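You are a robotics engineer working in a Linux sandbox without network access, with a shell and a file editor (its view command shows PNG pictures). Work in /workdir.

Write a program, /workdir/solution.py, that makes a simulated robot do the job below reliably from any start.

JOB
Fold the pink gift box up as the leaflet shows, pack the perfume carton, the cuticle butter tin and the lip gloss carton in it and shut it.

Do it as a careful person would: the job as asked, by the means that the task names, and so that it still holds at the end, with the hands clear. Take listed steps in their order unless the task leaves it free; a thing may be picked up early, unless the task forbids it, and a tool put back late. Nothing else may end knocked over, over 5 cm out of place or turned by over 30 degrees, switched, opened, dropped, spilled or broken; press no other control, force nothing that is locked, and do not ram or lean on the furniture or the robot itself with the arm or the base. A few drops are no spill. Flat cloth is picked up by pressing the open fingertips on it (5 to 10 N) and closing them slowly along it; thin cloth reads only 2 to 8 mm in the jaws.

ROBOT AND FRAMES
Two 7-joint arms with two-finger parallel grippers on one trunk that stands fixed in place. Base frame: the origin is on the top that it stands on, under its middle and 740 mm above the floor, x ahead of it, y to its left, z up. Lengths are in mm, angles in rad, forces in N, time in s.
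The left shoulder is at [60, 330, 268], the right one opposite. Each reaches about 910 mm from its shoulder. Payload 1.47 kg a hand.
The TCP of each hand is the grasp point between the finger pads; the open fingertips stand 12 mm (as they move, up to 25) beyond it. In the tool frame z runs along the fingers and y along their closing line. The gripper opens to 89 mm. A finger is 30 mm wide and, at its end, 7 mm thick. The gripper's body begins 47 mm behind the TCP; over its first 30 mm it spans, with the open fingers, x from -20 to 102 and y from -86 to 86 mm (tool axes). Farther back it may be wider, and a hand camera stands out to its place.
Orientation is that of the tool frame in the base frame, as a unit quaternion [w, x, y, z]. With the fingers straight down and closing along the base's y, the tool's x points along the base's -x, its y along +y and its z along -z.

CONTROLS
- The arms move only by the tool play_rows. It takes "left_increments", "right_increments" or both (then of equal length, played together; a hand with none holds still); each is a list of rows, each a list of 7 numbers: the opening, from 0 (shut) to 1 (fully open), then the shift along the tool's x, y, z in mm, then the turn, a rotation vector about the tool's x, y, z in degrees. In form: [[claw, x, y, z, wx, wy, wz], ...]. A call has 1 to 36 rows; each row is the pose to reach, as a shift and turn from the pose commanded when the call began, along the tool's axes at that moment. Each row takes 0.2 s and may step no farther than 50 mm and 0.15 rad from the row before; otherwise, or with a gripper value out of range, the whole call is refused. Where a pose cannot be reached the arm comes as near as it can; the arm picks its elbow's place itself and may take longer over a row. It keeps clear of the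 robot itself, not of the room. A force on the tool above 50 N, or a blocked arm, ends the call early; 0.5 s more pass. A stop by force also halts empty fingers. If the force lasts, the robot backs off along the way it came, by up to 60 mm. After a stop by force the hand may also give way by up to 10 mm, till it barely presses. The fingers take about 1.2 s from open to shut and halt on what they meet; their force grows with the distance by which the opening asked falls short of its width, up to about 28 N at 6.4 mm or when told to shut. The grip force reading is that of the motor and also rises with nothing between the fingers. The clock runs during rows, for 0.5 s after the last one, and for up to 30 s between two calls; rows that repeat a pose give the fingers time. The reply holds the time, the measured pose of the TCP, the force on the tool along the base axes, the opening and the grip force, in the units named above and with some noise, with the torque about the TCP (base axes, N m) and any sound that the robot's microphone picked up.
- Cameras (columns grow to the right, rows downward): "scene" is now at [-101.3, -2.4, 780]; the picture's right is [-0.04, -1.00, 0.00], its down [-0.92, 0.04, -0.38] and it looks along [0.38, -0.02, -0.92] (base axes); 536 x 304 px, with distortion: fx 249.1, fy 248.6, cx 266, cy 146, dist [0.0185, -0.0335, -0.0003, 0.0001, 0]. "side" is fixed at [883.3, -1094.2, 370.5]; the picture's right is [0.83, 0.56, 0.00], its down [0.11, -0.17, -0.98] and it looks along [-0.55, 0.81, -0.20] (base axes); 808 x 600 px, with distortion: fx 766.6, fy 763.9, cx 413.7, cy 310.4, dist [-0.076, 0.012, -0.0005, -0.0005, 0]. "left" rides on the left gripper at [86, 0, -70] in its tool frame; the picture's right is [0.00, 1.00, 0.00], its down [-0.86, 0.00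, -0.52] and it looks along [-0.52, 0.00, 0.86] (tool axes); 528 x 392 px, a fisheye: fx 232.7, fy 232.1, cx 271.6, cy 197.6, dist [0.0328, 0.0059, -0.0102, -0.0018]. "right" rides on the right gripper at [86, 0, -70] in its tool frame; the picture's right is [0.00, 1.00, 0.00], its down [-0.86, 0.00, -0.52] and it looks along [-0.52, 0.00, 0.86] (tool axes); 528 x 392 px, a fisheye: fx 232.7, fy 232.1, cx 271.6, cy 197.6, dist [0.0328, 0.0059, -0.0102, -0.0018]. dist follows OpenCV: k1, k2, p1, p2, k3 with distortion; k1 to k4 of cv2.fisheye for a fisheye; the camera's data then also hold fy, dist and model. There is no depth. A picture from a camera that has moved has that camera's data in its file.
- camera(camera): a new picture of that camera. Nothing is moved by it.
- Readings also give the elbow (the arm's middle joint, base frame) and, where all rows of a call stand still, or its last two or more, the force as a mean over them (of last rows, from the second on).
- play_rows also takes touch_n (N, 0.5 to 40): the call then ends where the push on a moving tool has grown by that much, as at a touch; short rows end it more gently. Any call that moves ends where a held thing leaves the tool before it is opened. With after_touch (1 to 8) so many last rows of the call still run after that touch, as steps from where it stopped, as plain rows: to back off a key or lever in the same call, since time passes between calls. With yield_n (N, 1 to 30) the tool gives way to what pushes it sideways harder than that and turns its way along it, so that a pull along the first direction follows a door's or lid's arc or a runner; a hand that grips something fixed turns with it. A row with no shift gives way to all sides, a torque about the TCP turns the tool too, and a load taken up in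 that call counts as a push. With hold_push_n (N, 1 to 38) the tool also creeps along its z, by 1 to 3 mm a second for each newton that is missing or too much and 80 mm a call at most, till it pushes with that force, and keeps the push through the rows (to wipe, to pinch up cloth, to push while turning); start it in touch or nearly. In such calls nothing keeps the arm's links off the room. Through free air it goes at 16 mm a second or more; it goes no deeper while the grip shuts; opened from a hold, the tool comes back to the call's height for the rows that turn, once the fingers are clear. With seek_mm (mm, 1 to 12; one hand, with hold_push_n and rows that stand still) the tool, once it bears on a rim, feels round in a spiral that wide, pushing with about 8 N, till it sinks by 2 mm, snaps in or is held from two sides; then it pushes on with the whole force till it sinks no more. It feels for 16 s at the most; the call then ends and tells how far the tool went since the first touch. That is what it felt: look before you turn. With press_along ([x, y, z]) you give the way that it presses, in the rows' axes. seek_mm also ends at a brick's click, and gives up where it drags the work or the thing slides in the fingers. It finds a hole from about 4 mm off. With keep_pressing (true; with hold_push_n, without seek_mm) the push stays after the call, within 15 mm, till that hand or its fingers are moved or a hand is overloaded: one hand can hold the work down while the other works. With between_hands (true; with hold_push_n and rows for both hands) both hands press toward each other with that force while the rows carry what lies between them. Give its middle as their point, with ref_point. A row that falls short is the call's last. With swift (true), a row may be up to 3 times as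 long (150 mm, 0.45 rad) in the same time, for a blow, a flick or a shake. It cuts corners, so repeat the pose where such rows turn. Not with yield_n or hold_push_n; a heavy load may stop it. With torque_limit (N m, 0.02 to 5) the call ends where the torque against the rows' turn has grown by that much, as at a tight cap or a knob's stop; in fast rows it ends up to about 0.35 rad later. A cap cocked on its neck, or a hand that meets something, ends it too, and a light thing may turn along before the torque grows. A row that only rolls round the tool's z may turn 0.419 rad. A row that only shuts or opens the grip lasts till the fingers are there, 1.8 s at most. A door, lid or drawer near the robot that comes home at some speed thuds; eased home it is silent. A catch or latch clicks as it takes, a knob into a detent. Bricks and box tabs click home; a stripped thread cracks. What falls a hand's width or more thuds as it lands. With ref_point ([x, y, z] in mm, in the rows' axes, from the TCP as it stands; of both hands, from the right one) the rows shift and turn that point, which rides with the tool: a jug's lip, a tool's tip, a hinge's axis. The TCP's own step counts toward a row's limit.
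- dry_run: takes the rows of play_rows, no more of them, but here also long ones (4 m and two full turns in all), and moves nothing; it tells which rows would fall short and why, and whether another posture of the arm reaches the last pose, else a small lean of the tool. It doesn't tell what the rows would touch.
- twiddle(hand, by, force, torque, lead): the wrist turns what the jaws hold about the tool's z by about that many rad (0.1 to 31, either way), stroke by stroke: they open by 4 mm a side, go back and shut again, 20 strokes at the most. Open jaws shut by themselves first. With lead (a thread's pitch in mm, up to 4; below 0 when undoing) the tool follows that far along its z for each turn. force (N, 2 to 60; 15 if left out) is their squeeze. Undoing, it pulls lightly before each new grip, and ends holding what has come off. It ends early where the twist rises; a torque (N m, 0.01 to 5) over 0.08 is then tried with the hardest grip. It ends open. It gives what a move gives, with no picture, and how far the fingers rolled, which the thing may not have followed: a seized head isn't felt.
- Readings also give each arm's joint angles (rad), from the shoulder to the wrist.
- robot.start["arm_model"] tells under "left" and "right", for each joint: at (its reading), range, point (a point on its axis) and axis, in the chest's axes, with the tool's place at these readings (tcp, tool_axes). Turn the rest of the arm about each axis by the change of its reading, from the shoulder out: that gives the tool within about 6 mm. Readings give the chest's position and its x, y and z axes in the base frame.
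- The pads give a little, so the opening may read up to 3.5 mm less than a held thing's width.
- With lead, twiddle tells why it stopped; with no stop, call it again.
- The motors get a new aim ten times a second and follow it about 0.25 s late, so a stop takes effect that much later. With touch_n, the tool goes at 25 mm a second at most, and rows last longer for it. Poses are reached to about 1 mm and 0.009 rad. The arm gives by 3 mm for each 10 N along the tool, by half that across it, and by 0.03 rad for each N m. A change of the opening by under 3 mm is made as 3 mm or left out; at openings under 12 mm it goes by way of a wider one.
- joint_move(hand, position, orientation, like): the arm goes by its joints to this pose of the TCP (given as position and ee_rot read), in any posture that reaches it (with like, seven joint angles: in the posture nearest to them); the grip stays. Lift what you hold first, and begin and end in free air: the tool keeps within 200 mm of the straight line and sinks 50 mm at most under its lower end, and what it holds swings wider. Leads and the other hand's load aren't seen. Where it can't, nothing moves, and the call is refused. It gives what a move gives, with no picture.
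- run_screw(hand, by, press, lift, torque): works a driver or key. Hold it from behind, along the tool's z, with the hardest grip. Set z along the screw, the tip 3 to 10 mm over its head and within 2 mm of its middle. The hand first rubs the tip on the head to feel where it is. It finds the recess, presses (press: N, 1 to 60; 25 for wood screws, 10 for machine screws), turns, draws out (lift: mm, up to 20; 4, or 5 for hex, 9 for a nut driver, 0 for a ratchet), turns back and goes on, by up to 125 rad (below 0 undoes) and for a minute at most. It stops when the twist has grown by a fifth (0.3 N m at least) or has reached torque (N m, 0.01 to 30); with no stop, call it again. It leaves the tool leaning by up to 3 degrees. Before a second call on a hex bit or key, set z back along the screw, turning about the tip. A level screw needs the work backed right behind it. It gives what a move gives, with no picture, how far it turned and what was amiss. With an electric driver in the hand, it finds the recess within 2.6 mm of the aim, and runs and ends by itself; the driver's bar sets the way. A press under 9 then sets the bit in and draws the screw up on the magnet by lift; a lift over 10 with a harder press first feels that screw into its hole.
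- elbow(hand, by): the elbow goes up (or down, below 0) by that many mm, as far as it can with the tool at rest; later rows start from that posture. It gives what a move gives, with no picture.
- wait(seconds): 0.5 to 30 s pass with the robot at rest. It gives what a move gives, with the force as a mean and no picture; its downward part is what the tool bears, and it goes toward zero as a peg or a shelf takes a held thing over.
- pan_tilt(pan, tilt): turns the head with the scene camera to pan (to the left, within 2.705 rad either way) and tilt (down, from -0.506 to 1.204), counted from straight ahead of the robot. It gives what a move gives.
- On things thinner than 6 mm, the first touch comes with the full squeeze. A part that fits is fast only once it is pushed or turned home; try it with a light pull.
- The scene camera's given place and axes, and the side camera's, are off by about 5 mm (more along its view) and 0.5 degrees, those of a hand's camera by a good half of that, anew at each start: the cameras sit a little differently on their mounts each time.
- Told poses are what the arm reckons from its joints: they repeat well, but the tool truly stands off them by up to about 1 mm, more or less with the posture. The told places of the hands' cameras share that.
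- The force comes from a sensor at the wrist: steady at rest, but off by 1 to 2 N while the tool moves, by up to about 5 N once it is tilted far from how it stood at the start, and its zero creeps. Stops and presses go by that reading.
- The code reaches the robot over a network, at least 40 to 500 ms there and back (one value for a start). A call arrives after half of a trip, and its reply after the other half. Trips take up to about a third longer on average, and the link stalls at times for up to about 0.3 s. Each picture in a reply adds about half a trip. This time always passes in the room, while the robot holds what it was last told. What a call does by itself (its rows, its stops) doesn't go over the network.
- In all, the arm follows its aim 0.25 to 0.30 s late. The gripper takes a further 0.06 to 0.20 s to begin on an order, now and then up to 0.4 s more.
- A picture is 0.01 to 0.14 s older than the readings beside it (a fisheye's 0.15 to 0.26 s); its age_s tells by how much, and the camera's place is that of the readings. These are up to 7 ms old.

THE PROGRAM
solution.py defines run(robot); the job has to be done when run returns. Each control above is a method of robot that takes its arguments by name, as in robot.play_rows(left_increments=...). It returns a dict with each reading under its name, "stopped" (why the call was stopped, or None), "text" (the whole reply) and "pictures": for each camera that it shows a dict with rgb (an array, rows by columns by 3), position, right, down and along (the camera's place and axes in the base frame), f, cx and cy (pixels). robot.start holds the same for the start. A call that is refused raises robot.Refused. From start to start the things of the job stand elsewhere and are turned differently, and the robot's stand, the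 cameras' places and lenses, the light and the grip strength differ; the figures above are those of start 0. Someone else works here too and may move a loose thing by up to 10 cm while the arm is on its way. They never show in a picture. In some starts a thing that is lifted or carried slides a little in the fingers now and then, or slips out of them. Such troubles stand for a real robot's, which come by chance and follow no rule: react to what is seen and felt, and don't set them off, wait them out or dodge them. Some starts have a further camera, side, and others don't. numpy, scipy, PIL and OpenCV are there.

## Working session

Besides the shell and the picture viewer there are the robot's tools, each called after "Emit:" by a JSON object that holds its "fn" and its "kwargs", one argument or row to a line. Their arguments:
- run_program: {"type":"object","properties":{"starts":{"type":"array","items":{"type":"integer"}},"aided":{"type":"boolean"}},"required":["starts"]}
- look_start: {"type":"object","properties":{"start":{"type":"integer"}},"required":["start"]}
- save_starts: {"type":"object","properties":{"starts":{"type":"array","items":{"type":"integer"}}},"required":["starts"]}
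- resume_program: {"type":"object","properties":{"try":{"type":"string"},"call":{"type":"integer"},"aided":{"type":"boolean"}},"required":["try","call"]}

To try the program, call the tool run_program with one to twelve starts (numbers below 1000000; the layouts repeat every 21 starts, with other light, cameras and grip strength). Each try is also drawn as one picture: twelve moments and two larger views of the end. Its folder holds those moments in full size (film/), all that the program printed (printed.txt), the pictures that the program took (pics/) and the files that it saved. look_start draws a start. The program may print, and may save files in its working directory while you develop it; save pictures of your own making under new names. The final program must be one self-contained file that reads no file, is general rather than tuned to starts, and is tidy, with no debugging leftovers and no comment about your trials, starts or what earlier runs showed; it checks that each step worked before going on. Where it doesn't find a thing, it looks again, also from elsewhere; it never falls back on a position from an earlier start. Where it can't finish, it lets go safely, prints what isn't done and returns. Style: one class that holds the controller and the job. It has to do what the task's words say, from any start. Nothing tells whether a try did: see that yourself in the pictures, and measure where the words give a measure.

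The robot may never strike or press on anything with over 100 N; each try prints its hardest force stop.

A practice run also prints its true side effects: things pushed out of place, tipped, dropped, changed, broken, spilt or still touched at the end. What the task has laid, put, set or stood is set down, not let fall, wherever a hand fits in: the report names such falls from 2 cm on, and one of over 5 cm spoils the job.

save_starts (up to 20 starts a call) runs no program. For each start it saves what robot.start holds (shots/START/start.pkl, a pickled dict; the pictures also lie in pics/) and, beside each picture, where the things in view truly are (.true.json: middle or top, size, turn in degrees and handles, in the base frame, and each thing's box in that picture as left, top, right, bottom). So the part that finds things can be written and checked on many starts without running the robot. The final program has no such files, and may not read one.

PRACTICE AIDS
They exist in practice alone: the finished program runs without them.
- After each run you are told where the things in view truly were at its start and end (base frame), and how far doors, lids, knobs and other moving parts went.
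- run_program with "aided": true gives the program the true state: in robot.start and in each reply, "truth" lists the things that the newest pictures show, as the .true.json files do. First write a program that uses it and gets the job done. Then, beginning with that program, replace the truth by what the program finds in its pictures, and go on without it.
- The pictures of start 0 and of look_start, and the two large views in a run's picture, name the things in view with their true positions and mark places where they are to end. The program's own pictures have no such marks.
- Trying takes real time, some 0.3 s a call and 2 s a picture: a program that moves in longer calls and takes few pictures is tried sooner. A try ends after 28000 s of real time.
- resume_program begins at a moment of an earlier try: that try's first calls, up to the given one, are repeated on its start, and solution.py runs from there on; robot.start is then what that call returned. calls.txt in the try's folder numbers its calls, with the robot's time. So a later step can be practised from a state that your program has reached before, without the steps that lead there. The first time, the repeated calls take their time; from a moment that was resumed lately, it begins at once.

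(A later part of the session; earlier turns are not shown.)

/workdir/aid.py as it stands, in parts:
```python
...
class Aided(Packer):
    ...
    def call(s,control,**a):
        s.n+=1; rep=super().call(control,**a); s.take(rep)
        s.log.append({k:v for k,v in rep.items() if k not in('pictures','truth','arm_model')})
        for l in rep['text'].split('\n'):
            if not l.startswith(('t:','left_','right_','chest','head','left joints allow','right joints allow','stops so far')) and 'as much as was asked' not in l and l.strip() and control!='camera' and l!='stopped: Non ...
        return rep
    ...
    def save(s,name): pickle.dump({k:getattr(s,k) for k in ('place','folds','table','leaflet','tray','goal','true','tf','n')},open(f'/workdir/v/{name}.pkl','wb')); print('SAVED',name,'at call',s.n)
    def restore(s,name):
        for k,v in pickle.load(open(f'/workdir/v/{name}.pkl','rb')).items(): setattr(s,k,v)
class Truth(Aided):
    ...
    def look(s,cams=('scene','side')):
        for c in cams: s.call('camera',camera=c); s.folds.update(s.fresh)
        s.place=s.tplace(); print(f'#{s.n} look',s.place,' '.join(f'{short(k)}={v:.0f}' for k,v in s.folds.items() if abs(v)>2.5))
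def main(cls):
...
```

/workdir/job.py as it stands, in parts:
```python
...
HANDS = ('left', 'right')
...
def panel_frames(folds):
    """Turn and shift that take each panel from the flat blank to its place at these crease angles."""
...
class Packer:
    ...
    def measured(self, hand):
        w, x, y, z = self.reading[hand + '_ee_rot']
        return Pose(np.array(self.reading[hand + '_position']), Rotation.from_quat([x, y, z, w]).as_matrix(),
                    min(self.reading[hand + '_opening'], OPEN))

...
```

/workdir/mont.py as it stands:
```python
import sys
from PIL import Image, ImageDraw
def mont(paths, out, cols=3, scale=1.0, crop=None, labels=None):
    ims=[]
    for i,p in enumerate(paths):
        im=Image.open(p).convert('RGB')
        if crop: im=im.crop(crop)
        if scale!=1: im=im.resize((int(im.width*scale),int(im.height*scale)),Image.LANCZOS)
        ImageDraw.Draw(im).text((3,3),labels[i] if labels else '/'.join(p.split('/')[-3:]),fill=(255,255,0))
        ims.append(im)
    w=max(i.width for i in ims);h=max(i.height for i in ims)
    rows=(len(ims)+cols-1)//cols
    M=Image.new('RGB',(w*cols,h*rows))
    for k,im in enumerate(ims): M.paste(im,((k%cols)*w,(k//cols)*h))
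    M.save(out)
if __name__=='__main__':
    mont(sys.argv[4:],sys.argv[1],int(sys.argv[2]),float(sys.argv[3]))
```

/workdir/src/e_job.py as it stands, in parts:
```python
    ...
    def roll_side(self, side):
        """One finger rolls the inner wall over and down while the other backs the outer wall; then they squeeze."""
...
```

```bash
cd /workdir; cat src/c_plan.py src/e_job.py
```

```text
    # ---- Planning

    @staticmethod
    def posture(hand, pose):
        """Balls (x, y, z, radius) round an arm with its elbow up, the wrist's roll, and how strained it is."""
        p, R, shoulder = pose.p, pose.R, SHOULDER[hand]
        along = R[..., 2]
        hub = p - along * WRIST_BACK
        level = unit(np.cross(along, np.cross(Z, hub - shoulder)))
        aside = level
        for _ in range(8):
            wrist = hub - aside * WRIST_ASIDE
            distance = np.linalg.norm(wrist - shoulder, axis=-1, keepdims=True)
            line = (wrist - shoulder) / distance
            left = unit(np.cross(Z, line))
            ahead = np.clip((distance ** 2 + UPPER_ARM ** 2 - FOREARM ** 2) / (2 * distance), -UPPER_ARM, UPPER_ARM)
            elbow = shoulder + line * ahead + np.cross(line, left) * np.sqrt(UPPER_ARM ** 2 - ahead ** 2)
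            fore = unit(wrist - elbow)
            bend = fore - along * dot(fore, along)[..., None]
            aside = unit(aside + unit(bend + .12 * level) * np.sign(dot(bend, level) + .12)[..., None])
        pivot, upper = np.cross(aside, along), unit(elbow - shoulder)
        roll = np.degrees(np.arctan2(dot(np.cross(aside, R[..., 0]), -along), dot(aside, R[..., 0])))
        distance = distance[..., 0]
        strain = (shortfall(-distance, -600, 25) + shortfall(distance, 190, 20) + shortfall(-abs(roll), -140, 12)
                  + shortfall(dot(pivot, left), .6, .25) + shortfall(dot(bend, level), .3, .25)
                  + shortfall(np.linalg.norm((wrist - shoulder)[..., :2], axis=-1), 150, 25)
                  + shortfall(-abs(heading(line)), -135, 15))
        half = pose.o / 2
        tool = [(0, s * y, z, r) for s in (1, -1) for y, z, r in
                ((half + 4, 10, 16), (half + 6, -16, 19), (28 + .7 * half, -52, 25), (17, -82, 38), (17, -125, 40))]
        tool = np.array(tool + [(-42, 0, -101, 26), (92, 0, -82, 26), (55, 0, -125, 18),
                                (0, 0, -170, 44), (0, 0, -212, 45), (0, 0, -250, 45)], float)
        links = [(wrist, 46), ((wrist + hub) / 2, 44), (wrist + 60 * pivot, 42), (wrist - 70 * fore + 55 * pivot, 40)]
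        links += [(elbow + fore * d, 48) for d in (80, 145, 210, 280)]
        links += [(elbow, 65), (elbow - 70 * left, 58), (elbow - 60 * left + 70 * fore, 52)]
        links += [(shoulder + upper * d, 55) for d in (110, 175, 240)]
        links += [(shoulder - 70 * left, 50), (shoulder - 60 * left + 80 * upper, 46)]
        links += [(0 * p + shoulder - Z * d, 58) for d in (0, 70, 140, 210)]
        centres = np.concatenate([p[..., None, :] + tool[:, :3] @ np.swapaxes(R, -1, -2),
                                  np.stack([centre for centre, _ in links], -2)], -2)
        radii = np.r_[tool[:, 3], [radius for _, radius in links]]
        return np.concatenate([centres, np.broadcast_to(radii[:, None], centres.shape[:-1] + (1,))], -1), roll, strain

    @staticmethod
    def gap(a, b):
        """Least distance between two sets of balls."""
        ca, cb = a[..., :3], b[..., :3]
        squared = dot(ca, ca)[..., None] + dot(cb, cb)[..., None, :] - 2 * ca @ np.swapaxes(cb, -1, -2)
        return (np.sqrt(np.maximum(squared, 0)) - a[..., 3:] - b[..., None, :, 3]).min((-1, -2))

    @staticmethod
    def local(points, place):
        """Points of the base frame in the frame of a thing at (x, y, yaw)."""
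        return (points - [place[0], place[1], 0]) @ turn(Z, place[2])

    def margins(self, points):
        """How far points are from the table's front edge, and from its other edges, where walls may stand."""
        place, (length, depth) = self.table
        q = self.local(points, place)
        return q[..., 1] + depth / 2, np.minimum(length / 2 - abs(q[..., 0]), depth / 2 - q[..., 1])

    def off_leaflet(self, points):
        width, depth, height = LEAFLET
        q = self.local(points, self.leaflet)
        slope = unit([0, depth, height])
        up = np.clip(q @ slope, 0, np.hypot(depth, height))
        nearest = np.clip(q[..., :1], -width / 2, width / 2) * X + up[..., None] * slope
        under = (q @ np.cross(X, slope) < 0) & (q[..., 1] < depth + 60)
        return np.where(under, abs(q[..., 0]) - width / 2, np.linalg.norm(q - nearest, axis=-1))

    def off_tray(self, points):
        beyond = abs(self.local(points, self.tray)) - [TRAY[0] / 2, TRAY[1] / 2, 24]
        return np.linalg.norm(np.maximum(beyond, 0), axis=-1) + np.minimum(beyond[..., :2].max(-1), 0) * (
            beyond[..., 2] < 0)

    def arm_cost(self, hand, pose, tray=True):
        """Cost of the strain on an arm and of its nearness to the room, and the balls round it."""
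        balls, _, strain = self.posture(hand, pose)
        centres, radii = balls[..., :-4, :3], balls[..., :-4, 3]
        cost = (strain + risk((self.margins(centres)[1] - radii).min(-1) + 15, 25)
                + risk((self.off_leaflet(centres) - radii)[..., :-3].min(-1), 30)
                + risk(self.gap(balls[..., :-4, :], POST), 25)
                + risk(self.gap(balls[..., :16, :], balls[..., -7:, :]), 25)
                + risk(self.gap(balls[..., :20, :], COLUMN[OTHER[hand]]), 30) + shortfall(pose.p[..., 0], 120, 110))
        if tray and self.tray is not None:
            cost = cost + shortfall((self.off_tray(centres) - radii).min(-1), 15, 8)
        return cost, balls

    def box_cost(self, points, feet, places):
        """Cost of having the box at these places. `feet` are its points that have to be over the table."""
        world = spread(points, places)
        standing = world[..., points[:, 2] > 8, :]
        cost = (shortfall(np.minimum(*self.margins(spread(feet, places))).min(-1), 22, 8)
                + shortfall(self.margins(world)[1].min(-1), 15, 10)
                + shortfall(self.off_leaflet(world).min(-1), 25, 12))
        if self.tray is not None:
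            cost = cost + shortfall(self.off_tray(world).min(-1), 22, 10)
        if standing.size:
            balls = np.concatenate([standing, 0 * standing[..., :1]], -1)
            cost = cost + shortfall(self.gap(balls, np.vstack([POST[:7], COLUMN['left'][:3], COLUMN['right'][:3]])), 15, 15)
        return cost

    @staticmethod
    def stack(poses):
        return Pose(np.array([pose.p for pose in poses]), np.array([pose.R for pose in poses]),
                    max(pose.o for pose in poses))

    def route(self, hand, target, other=None):
        """The safest of some ways that rise, swing round the arm's own axis and come down, and its cost.

        `other` is the pose of the other hand, if that counts as being in the way.
        """
        start, shoulder = self.goal[hand], SHOULDER[hand]
        ends = []
        for pose in (start, target):
            axis = np.cross(-Z, pose.R[:, 2])
            tilt = unit(axis) * np.arctan2(np.linalg.norm(axis), -pose.R[2, 2])
            bearing = heading(pose.p - shoulder)
            roll = wrap(heading(Rotation.from_rotvec(-tilt).apply(pose.R[:, 0])) - bearing)
            ends.append(np.array([np.linalg.norm((pose.p - shoulder)[:2]), bearing, roll, *tilt]))
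        joint = np.degrees(self.reading[hand + '_joint angles'][6]) * (1 if hand == 'left' else -1)
        ends[0][2] += 360 * round((joint - ends[0][2]) / 360)
        ends[1][2] += 360 * round((self.posture(hand, target)[1] - ends[1][2]) / 360)
        card = None if self.place is None else spread(box_points(self.folds), self.place)
        other = other and self.posture(OTHER[hand], other)[0]
        best = (None, np.inf)
        for height, radius in itertools.product((0, 140, 220, 290, 360), (None, 220, 300, 420)):
            low, high = max(start.p[2], height), max(target.p[2], height)
            swing = []
            for part in np.linspace(0, 1, 11):
                out, bearing, roll, *tilt = ends[0] + (ends[1] - ends[0]) * part
                out += (radius - out) * min(1, 4 * part, 4 - 4 * part) if radius else 0
                swing.append(Pose(shoulder * [1, 1, 0] + [out * cos(bearing), out * sin(bearing), low + (high - low) * part],
                                  Rotation.from_rotvec(tilt).as_matrix() @ aim((cos(bearing + roll), sin(bearing + roll))),
                                  target.o if part or hand in self.busy else start.o))
            way = [start, swing[0]._replace(p=(start.p + swing[0].p) / 2), *swing,
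                   target._replace(p=(target.p + swing[-1].p) / 2), target]
            cost, balls = self.arm_cost(hand, self.stack(way))
            cost[3:-3] += shortfall((balls[3:-3, :16, 2] - balls[3:-3, :16, 3]).min(-1), 45, 10)
            if card is not None:
                cost[3:-3] += shortfall(self.gap(balls[3:-3], np.c_[card, np.full(len(card), 10)]), 25, 10)
            if other is not None:
                cost = cost + risk(self.gap(balls, other) - 20, 25)
            cost = np.maximum(cost - np.maximum(*(cost[k] * np.linspace(1 + k, -k, len(cost)) for k in (0, -1))), 0)
            cost = cost.max() + cost.mean() + height / 4000 + .05 * bool(radius)
            if cost < best[1]:
                best = (way[1:], cost)
        return best

    def stand_aside(self, hand, poses):
        """Park a hand where it is clear of the room and of the other arm at these poses."""
        other = self.posture(OTHER[hand], self.stack(poses))[0].reshape(-1, 4)
        spots = [Pose(SHOULDER[hand] * [1, 1, 0] + [out * cos(bearing), out * sin(bearing), z],
                      aim((cos(bearing), sin(bearing))), self.goal[hand].o)
                 for bearing in range(-105, 106, 15) for out in (280, 350, 420) for z in (290, 360)]
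        cost, balls = self.arm_cost(hand, self.stack(spots))
        cost = cost + shortfall(self.gap(balls, other), 90, 40)
        cost = cost + np.linalg.norm(self.stack(spots).p - self.goal[hand].p, axis=-1) / 2000
        routes = [(*self.route(hand, spots[k], self.measured(OTHER[hand])), cost[k]) for k in np.argsort(cost)[:4]]
        self.fly(hand, *min(routes, key=lambda route: route[1] + route[2])[:2])

    def places(self, turning):
        """Places on the table that the box might be moved to, beginning with the one that it has."""
        yaws = np.arange(-180, 180, 15.) if turning else [self.place[2]]
        grid = np.array(list(itertools.product(np.arange(60, 620, 25.), np.arange(-500, 501, 25.), yaws)))
        return np.vstack([self.place, grid[np.minimum(*self.margins(grid * [1, 1, 0])) > 60]])

    def plan(self, ways, shapes=(), feet=(), turning=True, stay=.6):
        """Choose a way of doing a step, its hands and a place for the box.

        A way has the poses of the hand that works and of the one that holds (or None), in the box frame. `shapes`
        are crease angles that the box goes through. Returns the way, the working hand, the place and the way there.
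        """
        now = box_points(self.folds)
        points = np.vstack([now] + [box_points({**self.folds, **shape}) for shape in shapes])
        floor = np.array([(u, v, 0) for u in (-75, 75) for v in (-40, 40)], float)
        places = self.places(turning)
        effort = (stay + np.linalg.norm(places[:, :2] - self.place[:2], axis=1) / 600
                  + abs(wrap(places[:, 2] - self.place[2])) / 200)
        effort[0] = 0
        base = self.box_cost(points, floor, places) + effort
        keep = base < max(base[0], 6) + 1e-6
        places, base = places[keep], base[keep]
        found = []
        for way, hand in itertools.product(ways, HANDS):
            cost, alive = base.copy(), np.arange(len(places))
            jobs = [(OTHER[hand], way['hold'])] if way.get('hold') else []
            work = way['work']
            jobs += [(hand, work[k]) for k in sorted(set(np.linspace(0, len(work) - 1, 6).round().astype(int)))]
            low = [pose.p + pose.R[:, 2] * 20 for _, pose in jobs if pose.p[2] < 45]
            if low:
                cost += shortfall(np.minimum(*self.margins(spread(np.array(low), places))).min(-1), 25, 8)
            worst, holder = np.zeros(len(places)), None
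            for mover, pose in jobs:
                limit = max(5, cost[0] + worst[0]) if alive[0] == 0 else 5
                live = cost[alive] + worst[alive] <= max(min(limit, 12), (cost + worst)[alive].min()) + 1e-6
                alive, holder = alive[live], None if holder is None else holder[live]
                extra, balls = self.arm_cost(mover, placed(pose, places[alive]))
                if mover != hand:
                    holder = balls
                    cost[alive] += extra
                    continue
                if holder is not None:
                    extra = extra + risk(np.minimum(self.gap(balls[:, 13:], holder), self.gap(balls, holder[:, 13:])) - 20, 20)
                worst[alive] = np.maximum(worst[alive], extra)
            total = (cost + worst)[alive]
            found += [(total[k], way, hand, places[alive[k]]) for k in np.argsort(total)[:40]]
        found.sort(key=lambda option: option[0])
        best, carries = (np.inf,), {}
        for cost, way, hand, place in found[:150]:
            if cost >= best[0]:
                break
            if tuple(place) not in carries:
                carries[tuple(place)] = self.carry_plan(place, now, floor) if (place != self.place).any() else (0, None)
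            extra, carry = carries[tuple(place)]
            if cost + extra < best[0]:
                best = (cost + extra, way, hand, place, carry)
        return best

    def carry_plan(self, place, points, floor):
        """Cheapest way of sliding the box to `place`: its cost, and the hand, its hold and the places on the way."""
        flat = self.folds['front'] < 60
        holds = [tip_at((u, v, CARD), aim(camera), OPEN) for u, v in ((0, 60), (0, 0), (0, 130), (-50, 60), (50, 60))
                 for camera in (X, Y, -X, -Y)] if flat else \
                [tip_at((u, -54, 34), aim(camera), 34.) for u in (-45, 45) for camera in (X, -X)]
        parts = np.linspace(0, 1, 11)[:, None]
        bows = [(0, 0)] + [(size * cos(a), size * sin(a)) for size in (50, 110) for a in range(0, 360, 60)]
        change = np.r_[place[:2] - self.place[:2], wrap(place[2] - self.place[2])]
        paths = np.array([self.place + change * parts + np.array([*bow, 0]) * np.sin(np.pi * parts) for bow in bows])
        cost = self.box_cost(points, floor, paths.reshape(-1, 3)).reshape(len(paths), -1)
        cost = np.maximum(cost - np.maximum(cost[:, :1], cost[:, -1:]), 0).max(1) + np.linalg.norm(bows, axis=1) / 500
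        best = (np.inf, None)
        for k in np.argsort(cost)[:3]:
            for hand, hold in itertools.product(HANDS, holds):
                poses = placed(hold, paths[k])
                wound = abs(np.diff(self.posture(hand, poses)[1])).max() > 120
                total = cost[k] + self.arm_cost(hand, poses)[0].max() + 50 * wound
                if flat:
                    total += np.linalg.norm(hold.p[:2] - [0, 60]) / 300
                if total < best[0]:
                    best = (total, (hand, hold, paths[k]))
        return best

    # ---- Ways of touching the card

    @staticmethod
    def at_edge(hinge, out, radius, angle, lag=0., lean=0., kink=0.):
        """Shut fingers with their narrow side behind a flap's edge, and their tips `lag` past that edge."""
        out = np.array([*out, 0.])
        edge = np.array([*hinge, CARD / 2]) + radius * (out * cos(angle) + Z * sin(angle))
        slope = min(lean, 90 - angle - kink)
        point = edge - lag * (out * sin(slope) + Z * cos(slope)) + (out * sin(angle) - Z * cos(angle)) * CARD / 2
        point[2] = max(point[2], 2.5 + 30 * sin(lean))
        return tip_at(point, aim(out, out * lean), x=-15)

    def behind(self, panel, spot, R, folds):
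        """Shut fingers against the outer face of a panel, at a spot (u, v) of the flat blank."""
        turned, shift = panel_frames({**self.folds, **folds})[panel]
        normal = np.clip(-4 * R.T @ turned[:, 2], -1, 1)
        return tip_at(turned @ [*spot, 0] + shift, R, x=-15 * normal[0], y=-11 * normal[1])

    def prepare(self, ways, shapes=(), **options):
        """Bring the box to a place where one of the ways can be done. Returns that way and the working hand."""
        for attempt in range(8):
            cost, way, hand, place, carry = self.plan(ways, shapes, stay=.6 + .4 * attempt, **options)
            self.note('plan', cost, hand, place, way.get('tag'))
            if carry is None:
                return way, hand
            self.carry(*carry)
            self.look()
        raise Blocked('the box does not come to a place where the hands can work on it')

    def carry(self, hand, hold, path):
        """Slide the box along a path of places: by its front wall, or by pressing on it while it is flat."""
        above = shifted(hold, Z * 50)
        self.travel(hand, placed(above, path[0]), [placed(hold, place) for place in path])
        if self.folds['front'] < 60:
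            self.drag(hand, hold, path)
            return
        self.take_wall(hand, hold)
        self.move(hand, *(placed(hold._replace(o=0), place) for place in path[1:]), step=20, rest=1)
        self.place = path[-1]
        self.grip(hand, hold.o)
        self.withdraw(hand, 50)

    def drag(self, hand, hold, path):
        """The flat blank follows the fingertips by about two thirds of their way."""
        way = (path[-1] - path[0]) * [1, 1, 0]
        way = unit(way) * min(np.linalg.norm(way), 110)
        start = shifted(placed(hold, path[0]), -way / 4)
        self.move(hand, shifted(start, Z * 10), rest=1)
        self.touch(hand, -Z * 18)
        self.move(hand, self.goal[hand], rest=3, hold_push_n=10)
        self.move(hand, shifted(self.goal[hand], way * 1.5), step=7, hold_push_n=10)
        self.place = self.place + way
        self.withdraw(hand, 50)

    def take_places(self, hand, start, hold, force=0):
        """Bring one hand to where its work starts. The other one presses on the box with `force`, or else grips it."""
        holder = OTHER[hand]
        above = {hand: placed(start, self.place), holder: placed(shifted(hold, Z * 75), self.place)}
        first = max(HANDS, key=lambda h: self.route(h, above[h], above[OTHER[h]])[1] + .5 * (h == holder))
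        self.travel(first, above[first], [placed(hold, self.place)] * (first == holder))
        self.busy.add(first)
        if first == hand:
            self.travel(holder, above[holder])
        if force:
            self.follow(holder, [shifted(hold, Z * 14)], rest=1)
            self.press(holder, force)
        else:
            self.take_wall(holder, hold)
        if first == holder:
            self.travel(hand, above[hand])
        self.busy.discard(hand)

    def take_wall(self, hand, hold):
        self.follow(hand, [shifted(hold, Z * 42)])
        self.ease(hand, hold)
        self.grip(hand, 0)
        self.busy.add(hand)

    def ease(self, hand, *poses):
        """Go through poses of the box frame where nothing should be in the way."""
        if self.follow(hand, poses, step=12, touch_n=7):
            raise Blocked(f'something is in the way of the {hand} hand')

    def let_up(self, hand):
        if self.reading[hand + '_gripper_force'] > 15 and self.measured(hand).o > 1:
            self.grip(hand, 34)
        self.move(hand, shifted(self.measured(hand)._replace(o=self.goal[hand].o), Z * 75), step=25, rest=1)
        self.settle(hand)
        self.busy.discard(hand)

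    def lift_edge(self, hand, hinge, out, radius, top, push):
        """Raise a flat flap by friction: push on its edge and swing the fingertip up round its crease.

        Returns whether the flap is still felt at the top of the swing.
        """
        outward = turn(Z, self.place[2]) @ [*out, 0]
        self.follow(hand, [shifted(self.at_edge(hinge, out, radius + 7, 0), Z * 3)], rest=2)
        zero = self.force(hand)
        self.touch(hand, -Z * 12, 2)
        level, give = self.goal[hand], self.give(hand)
        wanted = outward * (push + 1) + Z * 3
        self.move(hand, shifted(level, -outward * 7 - Z * .5), shifted(level, -outward * 7 - .7 * give @ wanted),
                  step=5, rest=1)
        self.load(hand, wanted, zero)
        start = shifted(self.goal[hand], give @ (Z * 3 + outward * push))
        rays = [outward * cos(angle) + Z * sin(angle) for angle in np.linspace(0, top, 7)[1:]]
        self.move(hand, *(shifted(start, (ray - outward) * radius - give @ ray * push) for ray in rays), rest=2)
        return (self.force(hand) - zero) @ outward > 2.5

    # ---- The steps of the leaflet

    def fold_front(self):
        ways = []
        for side, camera in itertools.product((1, -1), (X, -X)):
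            sweep = [self.at_edge((-side * 30, -54), -Y[:2], 61, angle, 15) for angle in range(14, 151, 8)]
            flick = self.at_edge((side * 50, -54), -Y[:2], 70, 0)
            ways.append(dict(side=side, sweep=sweep, work=[flick, sweep[0], sweep[9], sweep[-1]], tag=(side, camera),
                             hold=tip_at((side * 58, 22, CARD), aim(camera, (side * 22, 8)))))
        way, hand = self.prepare(ways, [{'front': 90}], turning=False)
        self.take_places(hand, shifted(way['work'][0], Z * 50), way['hold'], 25)
        lifted = self.lift_edge(hand, (way['side'] * 50, -54), -Y[:2], 63, 42, 11)
        self.note('flick', lifted)
        self.wait(1)
        clear = shifted(self.at_edge((way['side'] * 50, -54), -Y[:2], 78, 0), Z * 3)
        sweep = way['sweep']
        self.follow(hand, [shifted(clear, Z * 35), clear, shifted(sweep[0], -Y * 14), *sweep], rest=1)
        self.note('pushed')
        self.wait(8)
        self.follow(hand, [*sweep[:8:-1], shifted(sweep[9], -Y * 25), shifted(sweep[9], -Y * 25 + Z * 50)])
        self.let_up(OTHER[hand])
        self.folds.update(front=86)

    def lift_tuck(self):
        ways = [dict(u=u, work=[self.at_edge((u, 221.4), Y[:2], 63, angle) for angle in (0, 50)], tag=(u, camera, lean),
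                     hold=tip_at((u, 168, CARD), aim(camera, (lean, -18))))
                for u in (-45, 45) for camera in (X, -X, -Y) for lean in (-15, 15)]
        way, hand = self.prepare(ways)
        self.take_places(hand, shifted(way['work'][0], Z * 50), way['hold'], 25)
        lifted = self.lift_edge(hand, (way['u'], 221.4), Y[:2], 56.6, 52, 11)
        self.note('flick', lifted)
        self.wait(3)
        self.follow(hand, [shifted(way['work'][1], Y * 35), shifted(way['work'][1], Y * 35 + Z * 30)])
        self.let_up(OTHER[hand])
        self.folds.update(tuck=25)

    def fold_back(self):
        """Swing the back wall up by the tuck flap's edge, then push it on over by the lid."""
        ways = []
        for side, u, (spot, lean) in itertools.product((1, -1), (0, 55), ((155, 25), (203, 6))):
            hinge = (side * u, 54)
            up = [self.at_edge(hinge, Y[:2], 218, angle, 16, np.interp(angle, (20, 70), (25, 0)), 22)
                  for angle in range(6, 115, 6)]
            over = [self.at_edge(hinge, Y[:2], np.interp(angle, (90, 125, 144), (167, 135, 120)), angle, 28,
                                 np.interp(angle, (55, 105), (25, 0))) for angle in range(42, 145, 6)]
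            ways.append(dict(work=[shifted(up[0], Y * 16), *up, *over], up=up, over=over, tag=(side, u, spot),
                             hold=tip_at((side * spot, 0, CARD), aim(side * X, (side * lean, 0)), OPEN)))
        way, hand = self.prepare(ways, [{'back': 45}, {'back': 90}, {'back': 135}])
        up, over = way['up'], way['over']
        self.take_places(hand, shifted(way['work'][0], Z * 50), way['hold'], 22)
        self.follow(hand, [way['work'][0], *up], step=25)
        self.note('up')
        self.wait(5)
        self.follow(hand, [*up[:7:-1], shifted(up[7], Y * 15), over[0]], step=25)
        self.note('again')
        for k in range(0, len(over), 4):
            self.follow(hand, over[k:k + 4], step=25)
            self.note('back', k)
        self.wait(8)
        self.follow(hand, [*over[:4:-1], shifted(over[5], Y * 20 + Z * 10), shifted(over[5], Y * 20 + Z * 90)], step=25)
        self.let_up(OTHER[hand])
        self.folds.update(back=84)

    @staticmethod
    def far_holds(side):
        """Grips on the front wall, away from one side."""
        return [tip_at((-side * 50, -54, 34), aim(-side * X, (-side * lean, 0)), 34.) for lean in (5, 17)]

    def fold_ear(self, side, wall):
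        """Turn an ear in, past square, so that it springs back to nearly square. `wall` is -1 in front, 1 behind."""
        ear = ('back ear' if wall > 0 else 'front ear', side)
        R = aim((side, -.36), (side * 42, -24)) if wall > 0 else aim(side * X, (side * 20, 0))
        sweep = [self.behind(ear, (side * 123, wall * (86 if wall > 0 else 80)), R, {ear: angle})
                 for angle in np.linspace(self.folds[ear] - 27, 144, 13)]
        sweep[0] = shifted(sweep[0], [side * 6, 8 * (wall > 0), 0])
        entry = shifted(sweep[0], [side * 45, 0, 30])
        back = [pose for pose in sweep[::-1] if side * (pose.p + pose.R[:, 2] * 25)[0] < 118][:6]
        way, hand = self.prepare([dict(work=[entry, *sweep], hold=hold) for hold in self.far_holds(side)])
        self.take_places(hand, entry, way['hold'])
        self.ease(hand, sweep[0])
        for k in range(1, 13, 4):
            self.follow(hand, sweep[k:k + 4], step=20)
            self.note('ear', k)
        self.wait(8)
        self.follow(hand, back, step=20)
        self.withdraw(hand, 70)
        self.let_up(OTHER[hand])
        self.folds[ear] = 82

    def raise_side(self, side):
        out, hinge = side * X[:2], (side * 93.3, 0)
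        sweep = [self.at_edge(hinge, out, 124, angle, 14, 0, 25) for angle in range(26, 111, 7)]
        flick = self.at_edge(hinge, out, 139, 0)
        way, hand = self.prepare([dict(work=[flick, *sweep], hold=hold) for hold in self.far_holds(side)],
                                 [{('outer', side): 60}])
        self.take_places(hand, shifted(flick, Z * 50), way['hold'])
        lifted = self.lift_edge(hand, (side * 160, 0), out, 65, 38, 8)
        self.note('flick', lifted)
        for k in range(0, 13, 3):
            self.follow(hand, sweep[k:k + 3], step=20)
            self.note('side', k)
        self.wait(8)
        self.follow(hand, [shifted(sweep[-1], side * X * 110 + Z * 20)], step=20)
        self.let_up(OTHER[hand])
        self.folds.update({('outer', side): 50, ('top', side): 12, ('inner', side): 12})

    def roll_side(self, side):
        """One finger rolls the inner wall over and down while the other backs the outer wall; then they squeeze."""
        keys = ((190, 100, 20, 62), (140, 114, 20, 62), (82, 112, 20, 62), (55, 95, 20, 62), (42, 67, 20, 62),
                (43, 54, 15, 56), (47, 41, 10, 50), (54, 32, 7, 42), (62.5, 25, 4, 33), (73, 21, 2, 22), (84.8, 20, 0, 10))
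        ways = []
        for camera in (-Y, Y):
            work = []
            for u, z, lean, opening in keys:
                R = aim(camera, (side * lean, 0))
                work.append(tip_at((side * u, 0, z), R, opening, y=-np.sign(side * R[0, 1]) * opening / 2))
            ways += [dict(work=work, hold=hold) for hold in self.far_holds(side)]
        way, hand = self.prepare(ways[:2])
        self.take_places(hand, shifted(way['work'][0], Z * 30), way['hold'])
        for k, pose in enumerate(way['work']):
            self.follow(hand, [pose], step=12, rest=1)
            self.note('roll', k)
        self.grip(hand, 0)
        self.note('shut')
        self.grip(hand, 30)
        self.withdraw(hand, 70)
        self.let_up(OTHER[hand])
        self.folds.update({('outer', side): 90, ('top', side): 90, ('inner', side): 90})
```

```bash
cd /workdir; cat aid.py; cat solution.py; cat build.py; cat clash.py; ls runs/042_start9 runs/042_start9/pics
```

```text
import sys,pickle,time,traceback; sys.path.insert(0,'/workdir')
from job import *
import job
np.set_printoptions(precision=1,suppress=True,linewidth=220)
NAMES={'front wall':'front','back wall':'back','lid':'lid','tuck flap':'tuck'}
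for sn,s in (('right',1),('left',-1)):
    for a,b in (('front ear','front ear'),('back ear','back ear'),('outer wall','outer'),('wall top','top'),('inner wall','inner'),('lid wing','wing')): NAMES[sn+' '+a]=(b,s)
def short(k): return k if isinstance(k,str) else ''.join(w[0] for w in k[0].split())+'+-'[k[1]<0]
ENV={9:(((21,71,46.7),(1220,800)),(-74,60,41)),2:(((333,-170,-90),(1220,800)),(395.7,-145.3,-94))}
class Aided(Packer):
    """practice wrapper: logs the truth"""
    quiet=False
    def __init__(s,robot):
        super().__init__(robot); s.true={}; s.tf={}; s.fresh={}; s.log=[]; s.n=0; s.take(robot.start); s.sounds=[]
    def take(s,rep):
        tr=rep.get('truth') or []
        if isinstance(tr,dict): tr=tr.get('things',[])
        s.fresh={}
        for t in tr:
            n=t['name'].replace('pink gift box ',''); s.true[n]=t
            if n in NAMES: s.tf[NAMES[n]]=s.fresh[NAMES[n]]=t['now']
    def call(s,control,**a):
        s.n+=1; rep=super().call(control,**a); s.take(rep)
        s.log.append({k:v for k,v in rep.items() if k not in('pictures','truth','arm_model')})
        for l in rep['text'].split('\n'):
            if not l.startswith(('t:','left_','right_','chest','head','left joints allow','right joints allow','stops so far')) and 'as much as was asked' not in l and l.strip() and control!='camera' and l!='stopped: None': print('   !',s.n,l[:170])
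        return rep
    def tplace(s):
        b=s.true['pink gift box']; return np.array([*b['centre'][:2],b['yaw']],float)
    def note(s,*a):
        if a[0]=='plan' and a[1]=='route' and a[3]<1.5: return
        if a[0]=='plan': print(f'#{s.n}',*[round(x,2) if isinstance(x,float) else x for x in a]); return
        if s.quiet: return
        print(f'#{s.n}',*a,'|',' '.join(f'{short(k)}={v:.0f}' for k,v in s.fresh.items() if abs(v)>2.5),'|',*[f'{h[0]}{np.round(s.local(s.force(h)+[*s.place[:2],0],s.place))}' for h in HANDS],s.tplace(),s.true['pink gift box']['tilt'])
    def save(s,name): pickle.dump({k:getattr(s,k) for k in ('place','folds','table','leaflet','tray','goal','true','tf','n')},open(f'/workdir/v/{name}.pkl','wb')); print('SAVED',name,'at call',s.n)
    def restore(s,name):
        for k,v in pickle.load(open(f'/workdir/v/{name}.pkl','rb')).items(): setattr(s,k,v)
class Truth(Aided):
    def survey(s,k):
        s.table=(np.array(ENV[k][0][0]),ENV[k][0][1]); s.leaflet=np.array(ENV[k][1],float); T=s.true['present tray']
        s.tray=np.array([*T['centre'][:2],T['yaw']+90]); s.place=s.tplace(); print(s.leaflet,s.tray)
    def look(s,cams=('scene','side')):
        for c in cams: s.call('camera',camera=c); s.folds.update(s.fresh)
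        s.place=s.tplace(); print(f'#{s.n} look',s.place,' '.join(f'{short(k)}={v:.0f}' for k,v in s.folds.items() if abs(v)>2.5))
def main(cls):
    def deco(f):
        def run(robot):
            d=cls(robot)
            try: f(d)
            except (Blocked,Failed) as e: print('BLOCKED',d.n,e,[np.round(d.reading[h+'_joint angles'],2).tolist() for h in HANDS]); print(''.join(traceback.format_exc().split('\n')[3:12:2])[:600])
            pickle.dump(d.log,open('log.pkl','wb'))
        return run
    return deco
import sys; sys.path.insert(0,'/workdir')
from aid import *
@main(Truth)
def run(d):
    d.restore('s9f')
    note=d.note
    def n(*a):
        if a[0]=='roll' and a[1] in (2,4,6,8,10): d.call('camera',camera='side')
        note(*a)
    d.note=n
    d.roll_side(1); d.look(); d.save('s9g')
import glob
open('/workdir/job.py','w').write(''.join(open(f).read() for f in sorted(glob.glob('/workdir/src/*.py'))).rstrip()+'\n')
from aid import *
def gboxes(o):
    h=o/2; t=reach(o); B={}
    for s in (1,-1):
        k='+-'[s<0]; Yr=lambda a,b: sorted((s*a,s*b))
        B['tip'+k]=((-15,15),Yr(h,h+7),(t-10,t)); B['fin'+k]=((-15,15),Yr(h,h+13),(t-41,t-10))
        B['fin2'+k]=((-15,15),Yr(h,h+18),(t-50,t-41))
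        B['kn'+k]=((-16,16),Yr(max(h*.5-5,0),36+h*.7),(-45,t-50)); B['kn2'+k]=((-16,16),Yr(0,50+.8*h),(-75,t-58))
    B['body0']=((-22,22),(-52,52),(-65,-45)); B['body1']=((-30,30),(-52,52),(-85,-65)); B['body']=((-37,37),(-52,52),(-154,-85))
    B['side']=((-57,-33),(-28,28),(-119,-83)); B['cam']=((74,110),(-15,15),(-100,-65)); B['brk']=((37,90),(-15,15),(-135,-100)); B['wrist']=((-42,42),(-42,42),(-290,-154))
    return {k:np.array(v,float) for k,v in B.items()}
_S={}
def samples(name):
    if name not in _S:
        P=np.array(PANELS[name][3],np.float32); g=np.array([(u,v) for u in np.arange(P[:,0].min(),P[:,0].max(),4) for v in np.arange(P[:,1].min(),P[:,1].max(),4) if cv2.pointPolygonTest(P,(float(u),float(v)),False)>=0]).reshape(-1,2)
        e=np.vstack([np.linspace(a,b,int(np.linalg.norm(a-b)/2)+2) for a,b in zip(P,np.roll(P,1,0))]); q=np.vstack([g,e]); _S[name]=np.c_[q,np.full(len(q),1.5)]
    return _S[name]
def clash(pose,folds,lim=8,extra=None):
    B=gboxes(pose.o); out=[]
    sets={short(n):samples(n)@R.T+t for n,(R,t) in panel_frames(folds).items() if n}
    sets.update(extra or {})
    for name,W in sets.items():
        Q=(W-pose.p)@pose.R; best=(99,'')
        for k,b in B.items():
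            dd=np.maximum(b[:,0]-Q,Q-b[:,1]); dist=(np.linalg.norm(np.maximum(dd,0),axis=1)+np.minimum(dd.max(1),0)).min()-1.5
            best=min(best,(dist,k))
        if best[0]<lim: out.append(f'{name}:{best[1]}={best[0]:.0f}')
    low=min((pose.R@np.array(c)+pose.p)[2] for b in B.values() for c in itertools.product(*b))
    if low<lim: out.append(f'table={low:.0f}')
    return ' '.join(out)
def tools(a,b):
    A=np.vstack([np.array(list(itertools.product(*[np.linspace(l,h,int((h-l)/8)+2) for l,h in bx]))) for bx in gboxes(a.o).values()])@a.R.T+a.p
    Q=(A-b.p)@b.R; return min(((lambda dd:(np.linalg.norm(np.maximum(dd,0),axis=1)+np.minimum(dd.max(1),0)).min())(np.maximum(bx[:,0]-Q,Q-bx[:,1])).round(),k) for k,bx in gboxes(b.o).items())
def worst(s,skip=()):
    v=[(float(x.split('=')[1]),x) for x in s.split() if not x.startswith(skip)]; return min(v) if v else (30,'')
runs/042_start9:
calls.txt
film
film.png
log.pkl
pics
printed.txt
solution.py

runs/042_start9/pics:
217_side.json
217_side.png
230_scene.json
230_scene.png
231_side.json
231_side.png
242_side.json
242_side.png
245_side.json
245_side.png
248_side.json
248_side.png
251_side.json
251_side.png
254_side.json
254_side.png
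260_scene.json
260_scene.png
261_side.json
261_side.png
```

```bash
cd /workdir; cat runs/042_start9/printed.txt | cut -c1-220; python - <<'E'
from PIL import Image
import glob
fs=[f'runs/042_start9/pics/{n}_side.png' for n in (217,231,242,245,248,251,254,261)]
im=Image.open(fs[0]); print(im.size)
E
python mont.py v/m.png 4 0.5 runs/042_start9/pics/{217,231,242,245,248,251,254,261}_side.png; cat cam.py
```

```text
#175 plan 0.7 left [285. -50.  75.] None
#188 look [285. -51.  75.] front=85 back=76 lid=6 tuck=24 fe+=81 be+=79 o+=44 t+=20 i+=9 fe-=-7 be-=-8
#188 plan 0.03 left [285. -51.  75.] None
#195 roll 0 | front=89 fe-=-7 i+=9 t+=20 back=76 be-=-8 o+=42 | l[-0.  0. -0.] r[0. 0. 1.] [284. -52.  75.] 0
#196 roll 1 | i+=9 front=89 fe-=-7 t+=20 o+=42 be+=79 fe+=85 back=76 | l[-0.  0. -0.] r[0. 0. 1.] [284. -52.  75.] 0
#198 roll 2 | i+=10 front=89 fe-=-7 t+=22 o+=51 be+=79 fe+=86 back=76 | l[ 0.  0. -0.] r[0. 1. 0.] [284. -52.  75.] 0
#199 roll 3 | i+=11 t+=27 front=90 fe-=-7 o+=69 fe+=88 be+=82 lid=6 | l[ 1. -0.  1.] r[-1. -0.  0.] [284. -52.  75.] 0
#201 roll 4 | t+=20 i+=11 o+=90 fe+=90 be+=90 front=90 fe-=-7 back=76 lid=6 | l[ 7.  7. 18.] r[-3. -2.  0.] [284. -53.  75.] 0
#202 roll 5 | t+=26 i+=16 o+=90 fe+=91 be+=91 front=90 fe-=-7 back=76 lid=6 | l[ 8.  6. 18.] r[-5. -2.  0.] [285. -54.  75.] 0
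#204 roll 6 | t+=31 i+=21 o+=90 be+=91 front=90 fe-=-7 back=76 lid=6 | l[ 3.  6. 18.] r[-5. -2.  0.] [285. -54.  75.] 0
#205 roll 7 | t+=35 o+=88 i+=25 be+=89 front=90 fe-=-7 back=76 lid=6 | l[ 1.  3. 16.] r[-5. -2.  1.] [285. -54.  75.] 0
#207 roll 8 | t+=34 o+=84 i+=38 be+=88 front=90 fe-=-7 back=76 lid=6 | l[ 2.  2. 15.] r[-5. -2.  1.] [285. -54.  75.] 0
#208 roll 9 | o+=81 t+=29 i+=49 be+=87 front=90 fe-=-7 back=76 lid=6 | l[ 3.  1. 14.] r[-5. -2.  1.] [285. -54.  75.] 0
   ! 209 stopped in row 2 (left hand): the held thing left the tool; the commanded pose is now the measured one
#210 roll 10 | o+=67 t+=18 i+=68 fe+=88 be+=82 front=90 fe-=-7 back=76 | l[ 8.  7. 18.] r[-2. -2.  1.] [285. -53.  75.] 0
#211 shut | o+=67 t+=16 i+=70 fe+=88 be+=82 front=90 fe-=-7 back=76 | l[ 8.  6. 17.] r[-3. -2.  1.] [285. -53.  75.] 0
   ! 213 stopped in row 3 (left hand): the held thing left the tool; the commanded pose is now the measured one
#217 look [284. -52.  75.] front=85 back=76 lid=6 tuck=24 fe+=85 be+=81 o+=64 t+=22 i+=38 fe-=-7 be-=-8
SAVED s9g at call 217
(808, 600)
import numpy as np, json, cv2
def load(png):
    c=json.load(open(png[:-4]+'.json')); c={k:(np.array(v) if isinstance(v,list) else v) for k,v in c.items()}
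    c['rgb']=cv2.imread(png)[:,:,::-1].copy(); return c
def project(c,P):
    P=np.asarray(P,float); D=P-c['position']; X=D@c['right'];Y=D@c['down'];Z=D@c['along']; k=c['dist']
    if c['model']=='fisheye':
        r=np.hypot(X,Y)+1e-9; t=np.arctan2(r,Z); t2=t*t; s=t*(1+t2*(k[0]+t2*(k[1]+t2*(k[2]+t2*k[3]))))/r; x=X*s;y=Y*s
    else:
        x=X/Z;y=Y/Z;r2=x*x+y*y; g=1+r2*(k[0]+r2*(k[1]+r2*k[4])); x,y=x*g+2*k[2]*x*y+k[3]*(r2+2*x*x),y*g+k[2]*(r2+2*y*y)+2*k[3]*x*y
    return np.stack([c['cx']+c['f']*x,c['cy']+c['fy']*y],-1)
def rect(c,o,a,b,ar,br,s=1.0):
    A,B=np.meshgrid(np.arange(ar[0],ar[1],1/s),np.arange(br[0],br[1],1/s))
    uv=project(c,np.array(o)+A[...,None]*np.array(a)+B[...,None]*np.array(b)).astype(np.float32)
    return cv2.remap(c['rgb'],uv[...,0],uv[...,1],cv2.INTER_CUBIC)
def ray(c,uv):
    p=np.array(uv,float).reshape(-1,1,2); K=np.array([[c['f'],0,c['cx']],[0,c['fy'],c['cy']],[0,0,1]])
    n=(cv2.fisheye.undistortPoints(p,K,np.array(c['dist'])) if c['model']=='fisheye' else cv2.undistortPoints(p,K,np.array(c['dist'])))[:,0]
    return n[:,:1]*c['right']+n[:,1:]*c['down']+c['along']
def hit(c,uv,z=0):
    r=ray(c,uv); return c['position']+r*((z-c['position'][2])/r[:,2:])
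```

View /workdir/v/m.png

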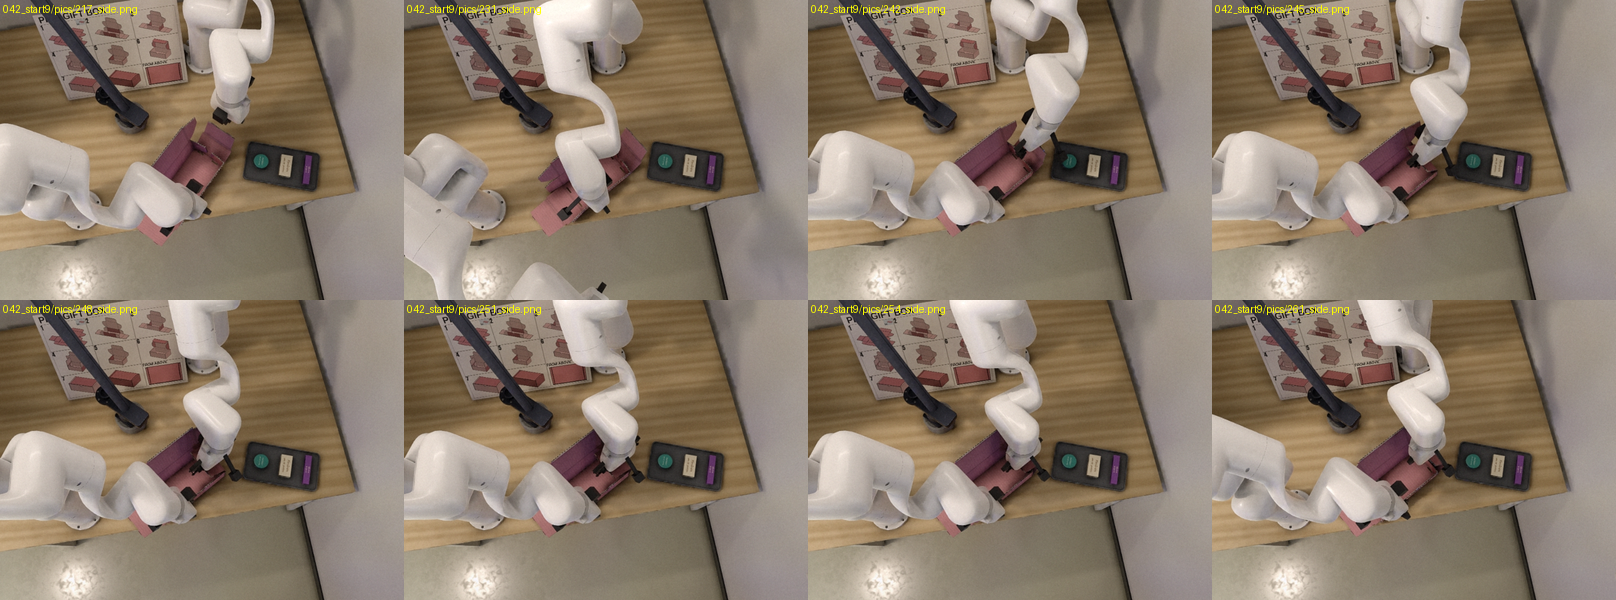

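```bash
cd /workdir; python - <<'E'
import re
s=open('src/e_job.py').read()
a=s.index("        keys = ((190, 100, 20, 62)"); b=s.index("        ways = []\n        for camera in (-Y, Y):")
s=s[:a]+'''        keys = []
        for angle in np.linspace(self.folds['outer', side] - 18, 80, 4):
            turned, shift = panel_frames({**self.folds, ('outer', side): angle})['inner', side]
            u, _, z = turned @ [side * 205, 0, -7] + shift
            keys.append((side * u, z, 20, 62))
        keys += [(80, 107, 20, 62), (58, 92, 20, 62), (45, 67, 20, 62), (45, 54, 15, 56), (49, 42, 10, 50),
                 (55, 33, 7, 42), (63, 26, 4, 33), (73, 22, 2, 22), (84.8, 21, 0, 10)]
'''+s[b:]
open('src/e_job.py','w').write(s)
E
python build.py
cat >> aid.py <<'E'
def regoal(d):
    d.goal={h:d.measured(h)._replace(o=d.measured(h).o) for h in HANDS}
E
cat > solution.py <<'E'
import sys; sys.path.insert(0,'/workdir')
from aid import *
@main(Truth)
def run(d):
    d.restore('s9f'); regoal(d); d.look(('side',))
    note=d.note
    def n(*a):
        if a[0]=='roll' and a[1] in (6,9,12): d.call('camera',camera='left')
        if a[0]=='roll' and a[1] in (6,9,12): d.call('camera',camera='side')
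        note(*a)
    d.note=n
    d.roll_side(1); d.look(('left','scene','side')); d.save('s9g')
E
grep -n "" runs/042_start9/calls.txt | sed -n 184,192p | cut -c1-150
```

```text
184:184 454.8 s play_rows
185:185 456.5 s play_rows
186:186 457.9 s play_rows
187:187 458.1 s camera
188:188 458.3 s camera
189:189 465.9 s play_rows
190:190 471.6 s play_rows
191:191 472.7 s play_rows
192:192 473.6 s play_rows
```

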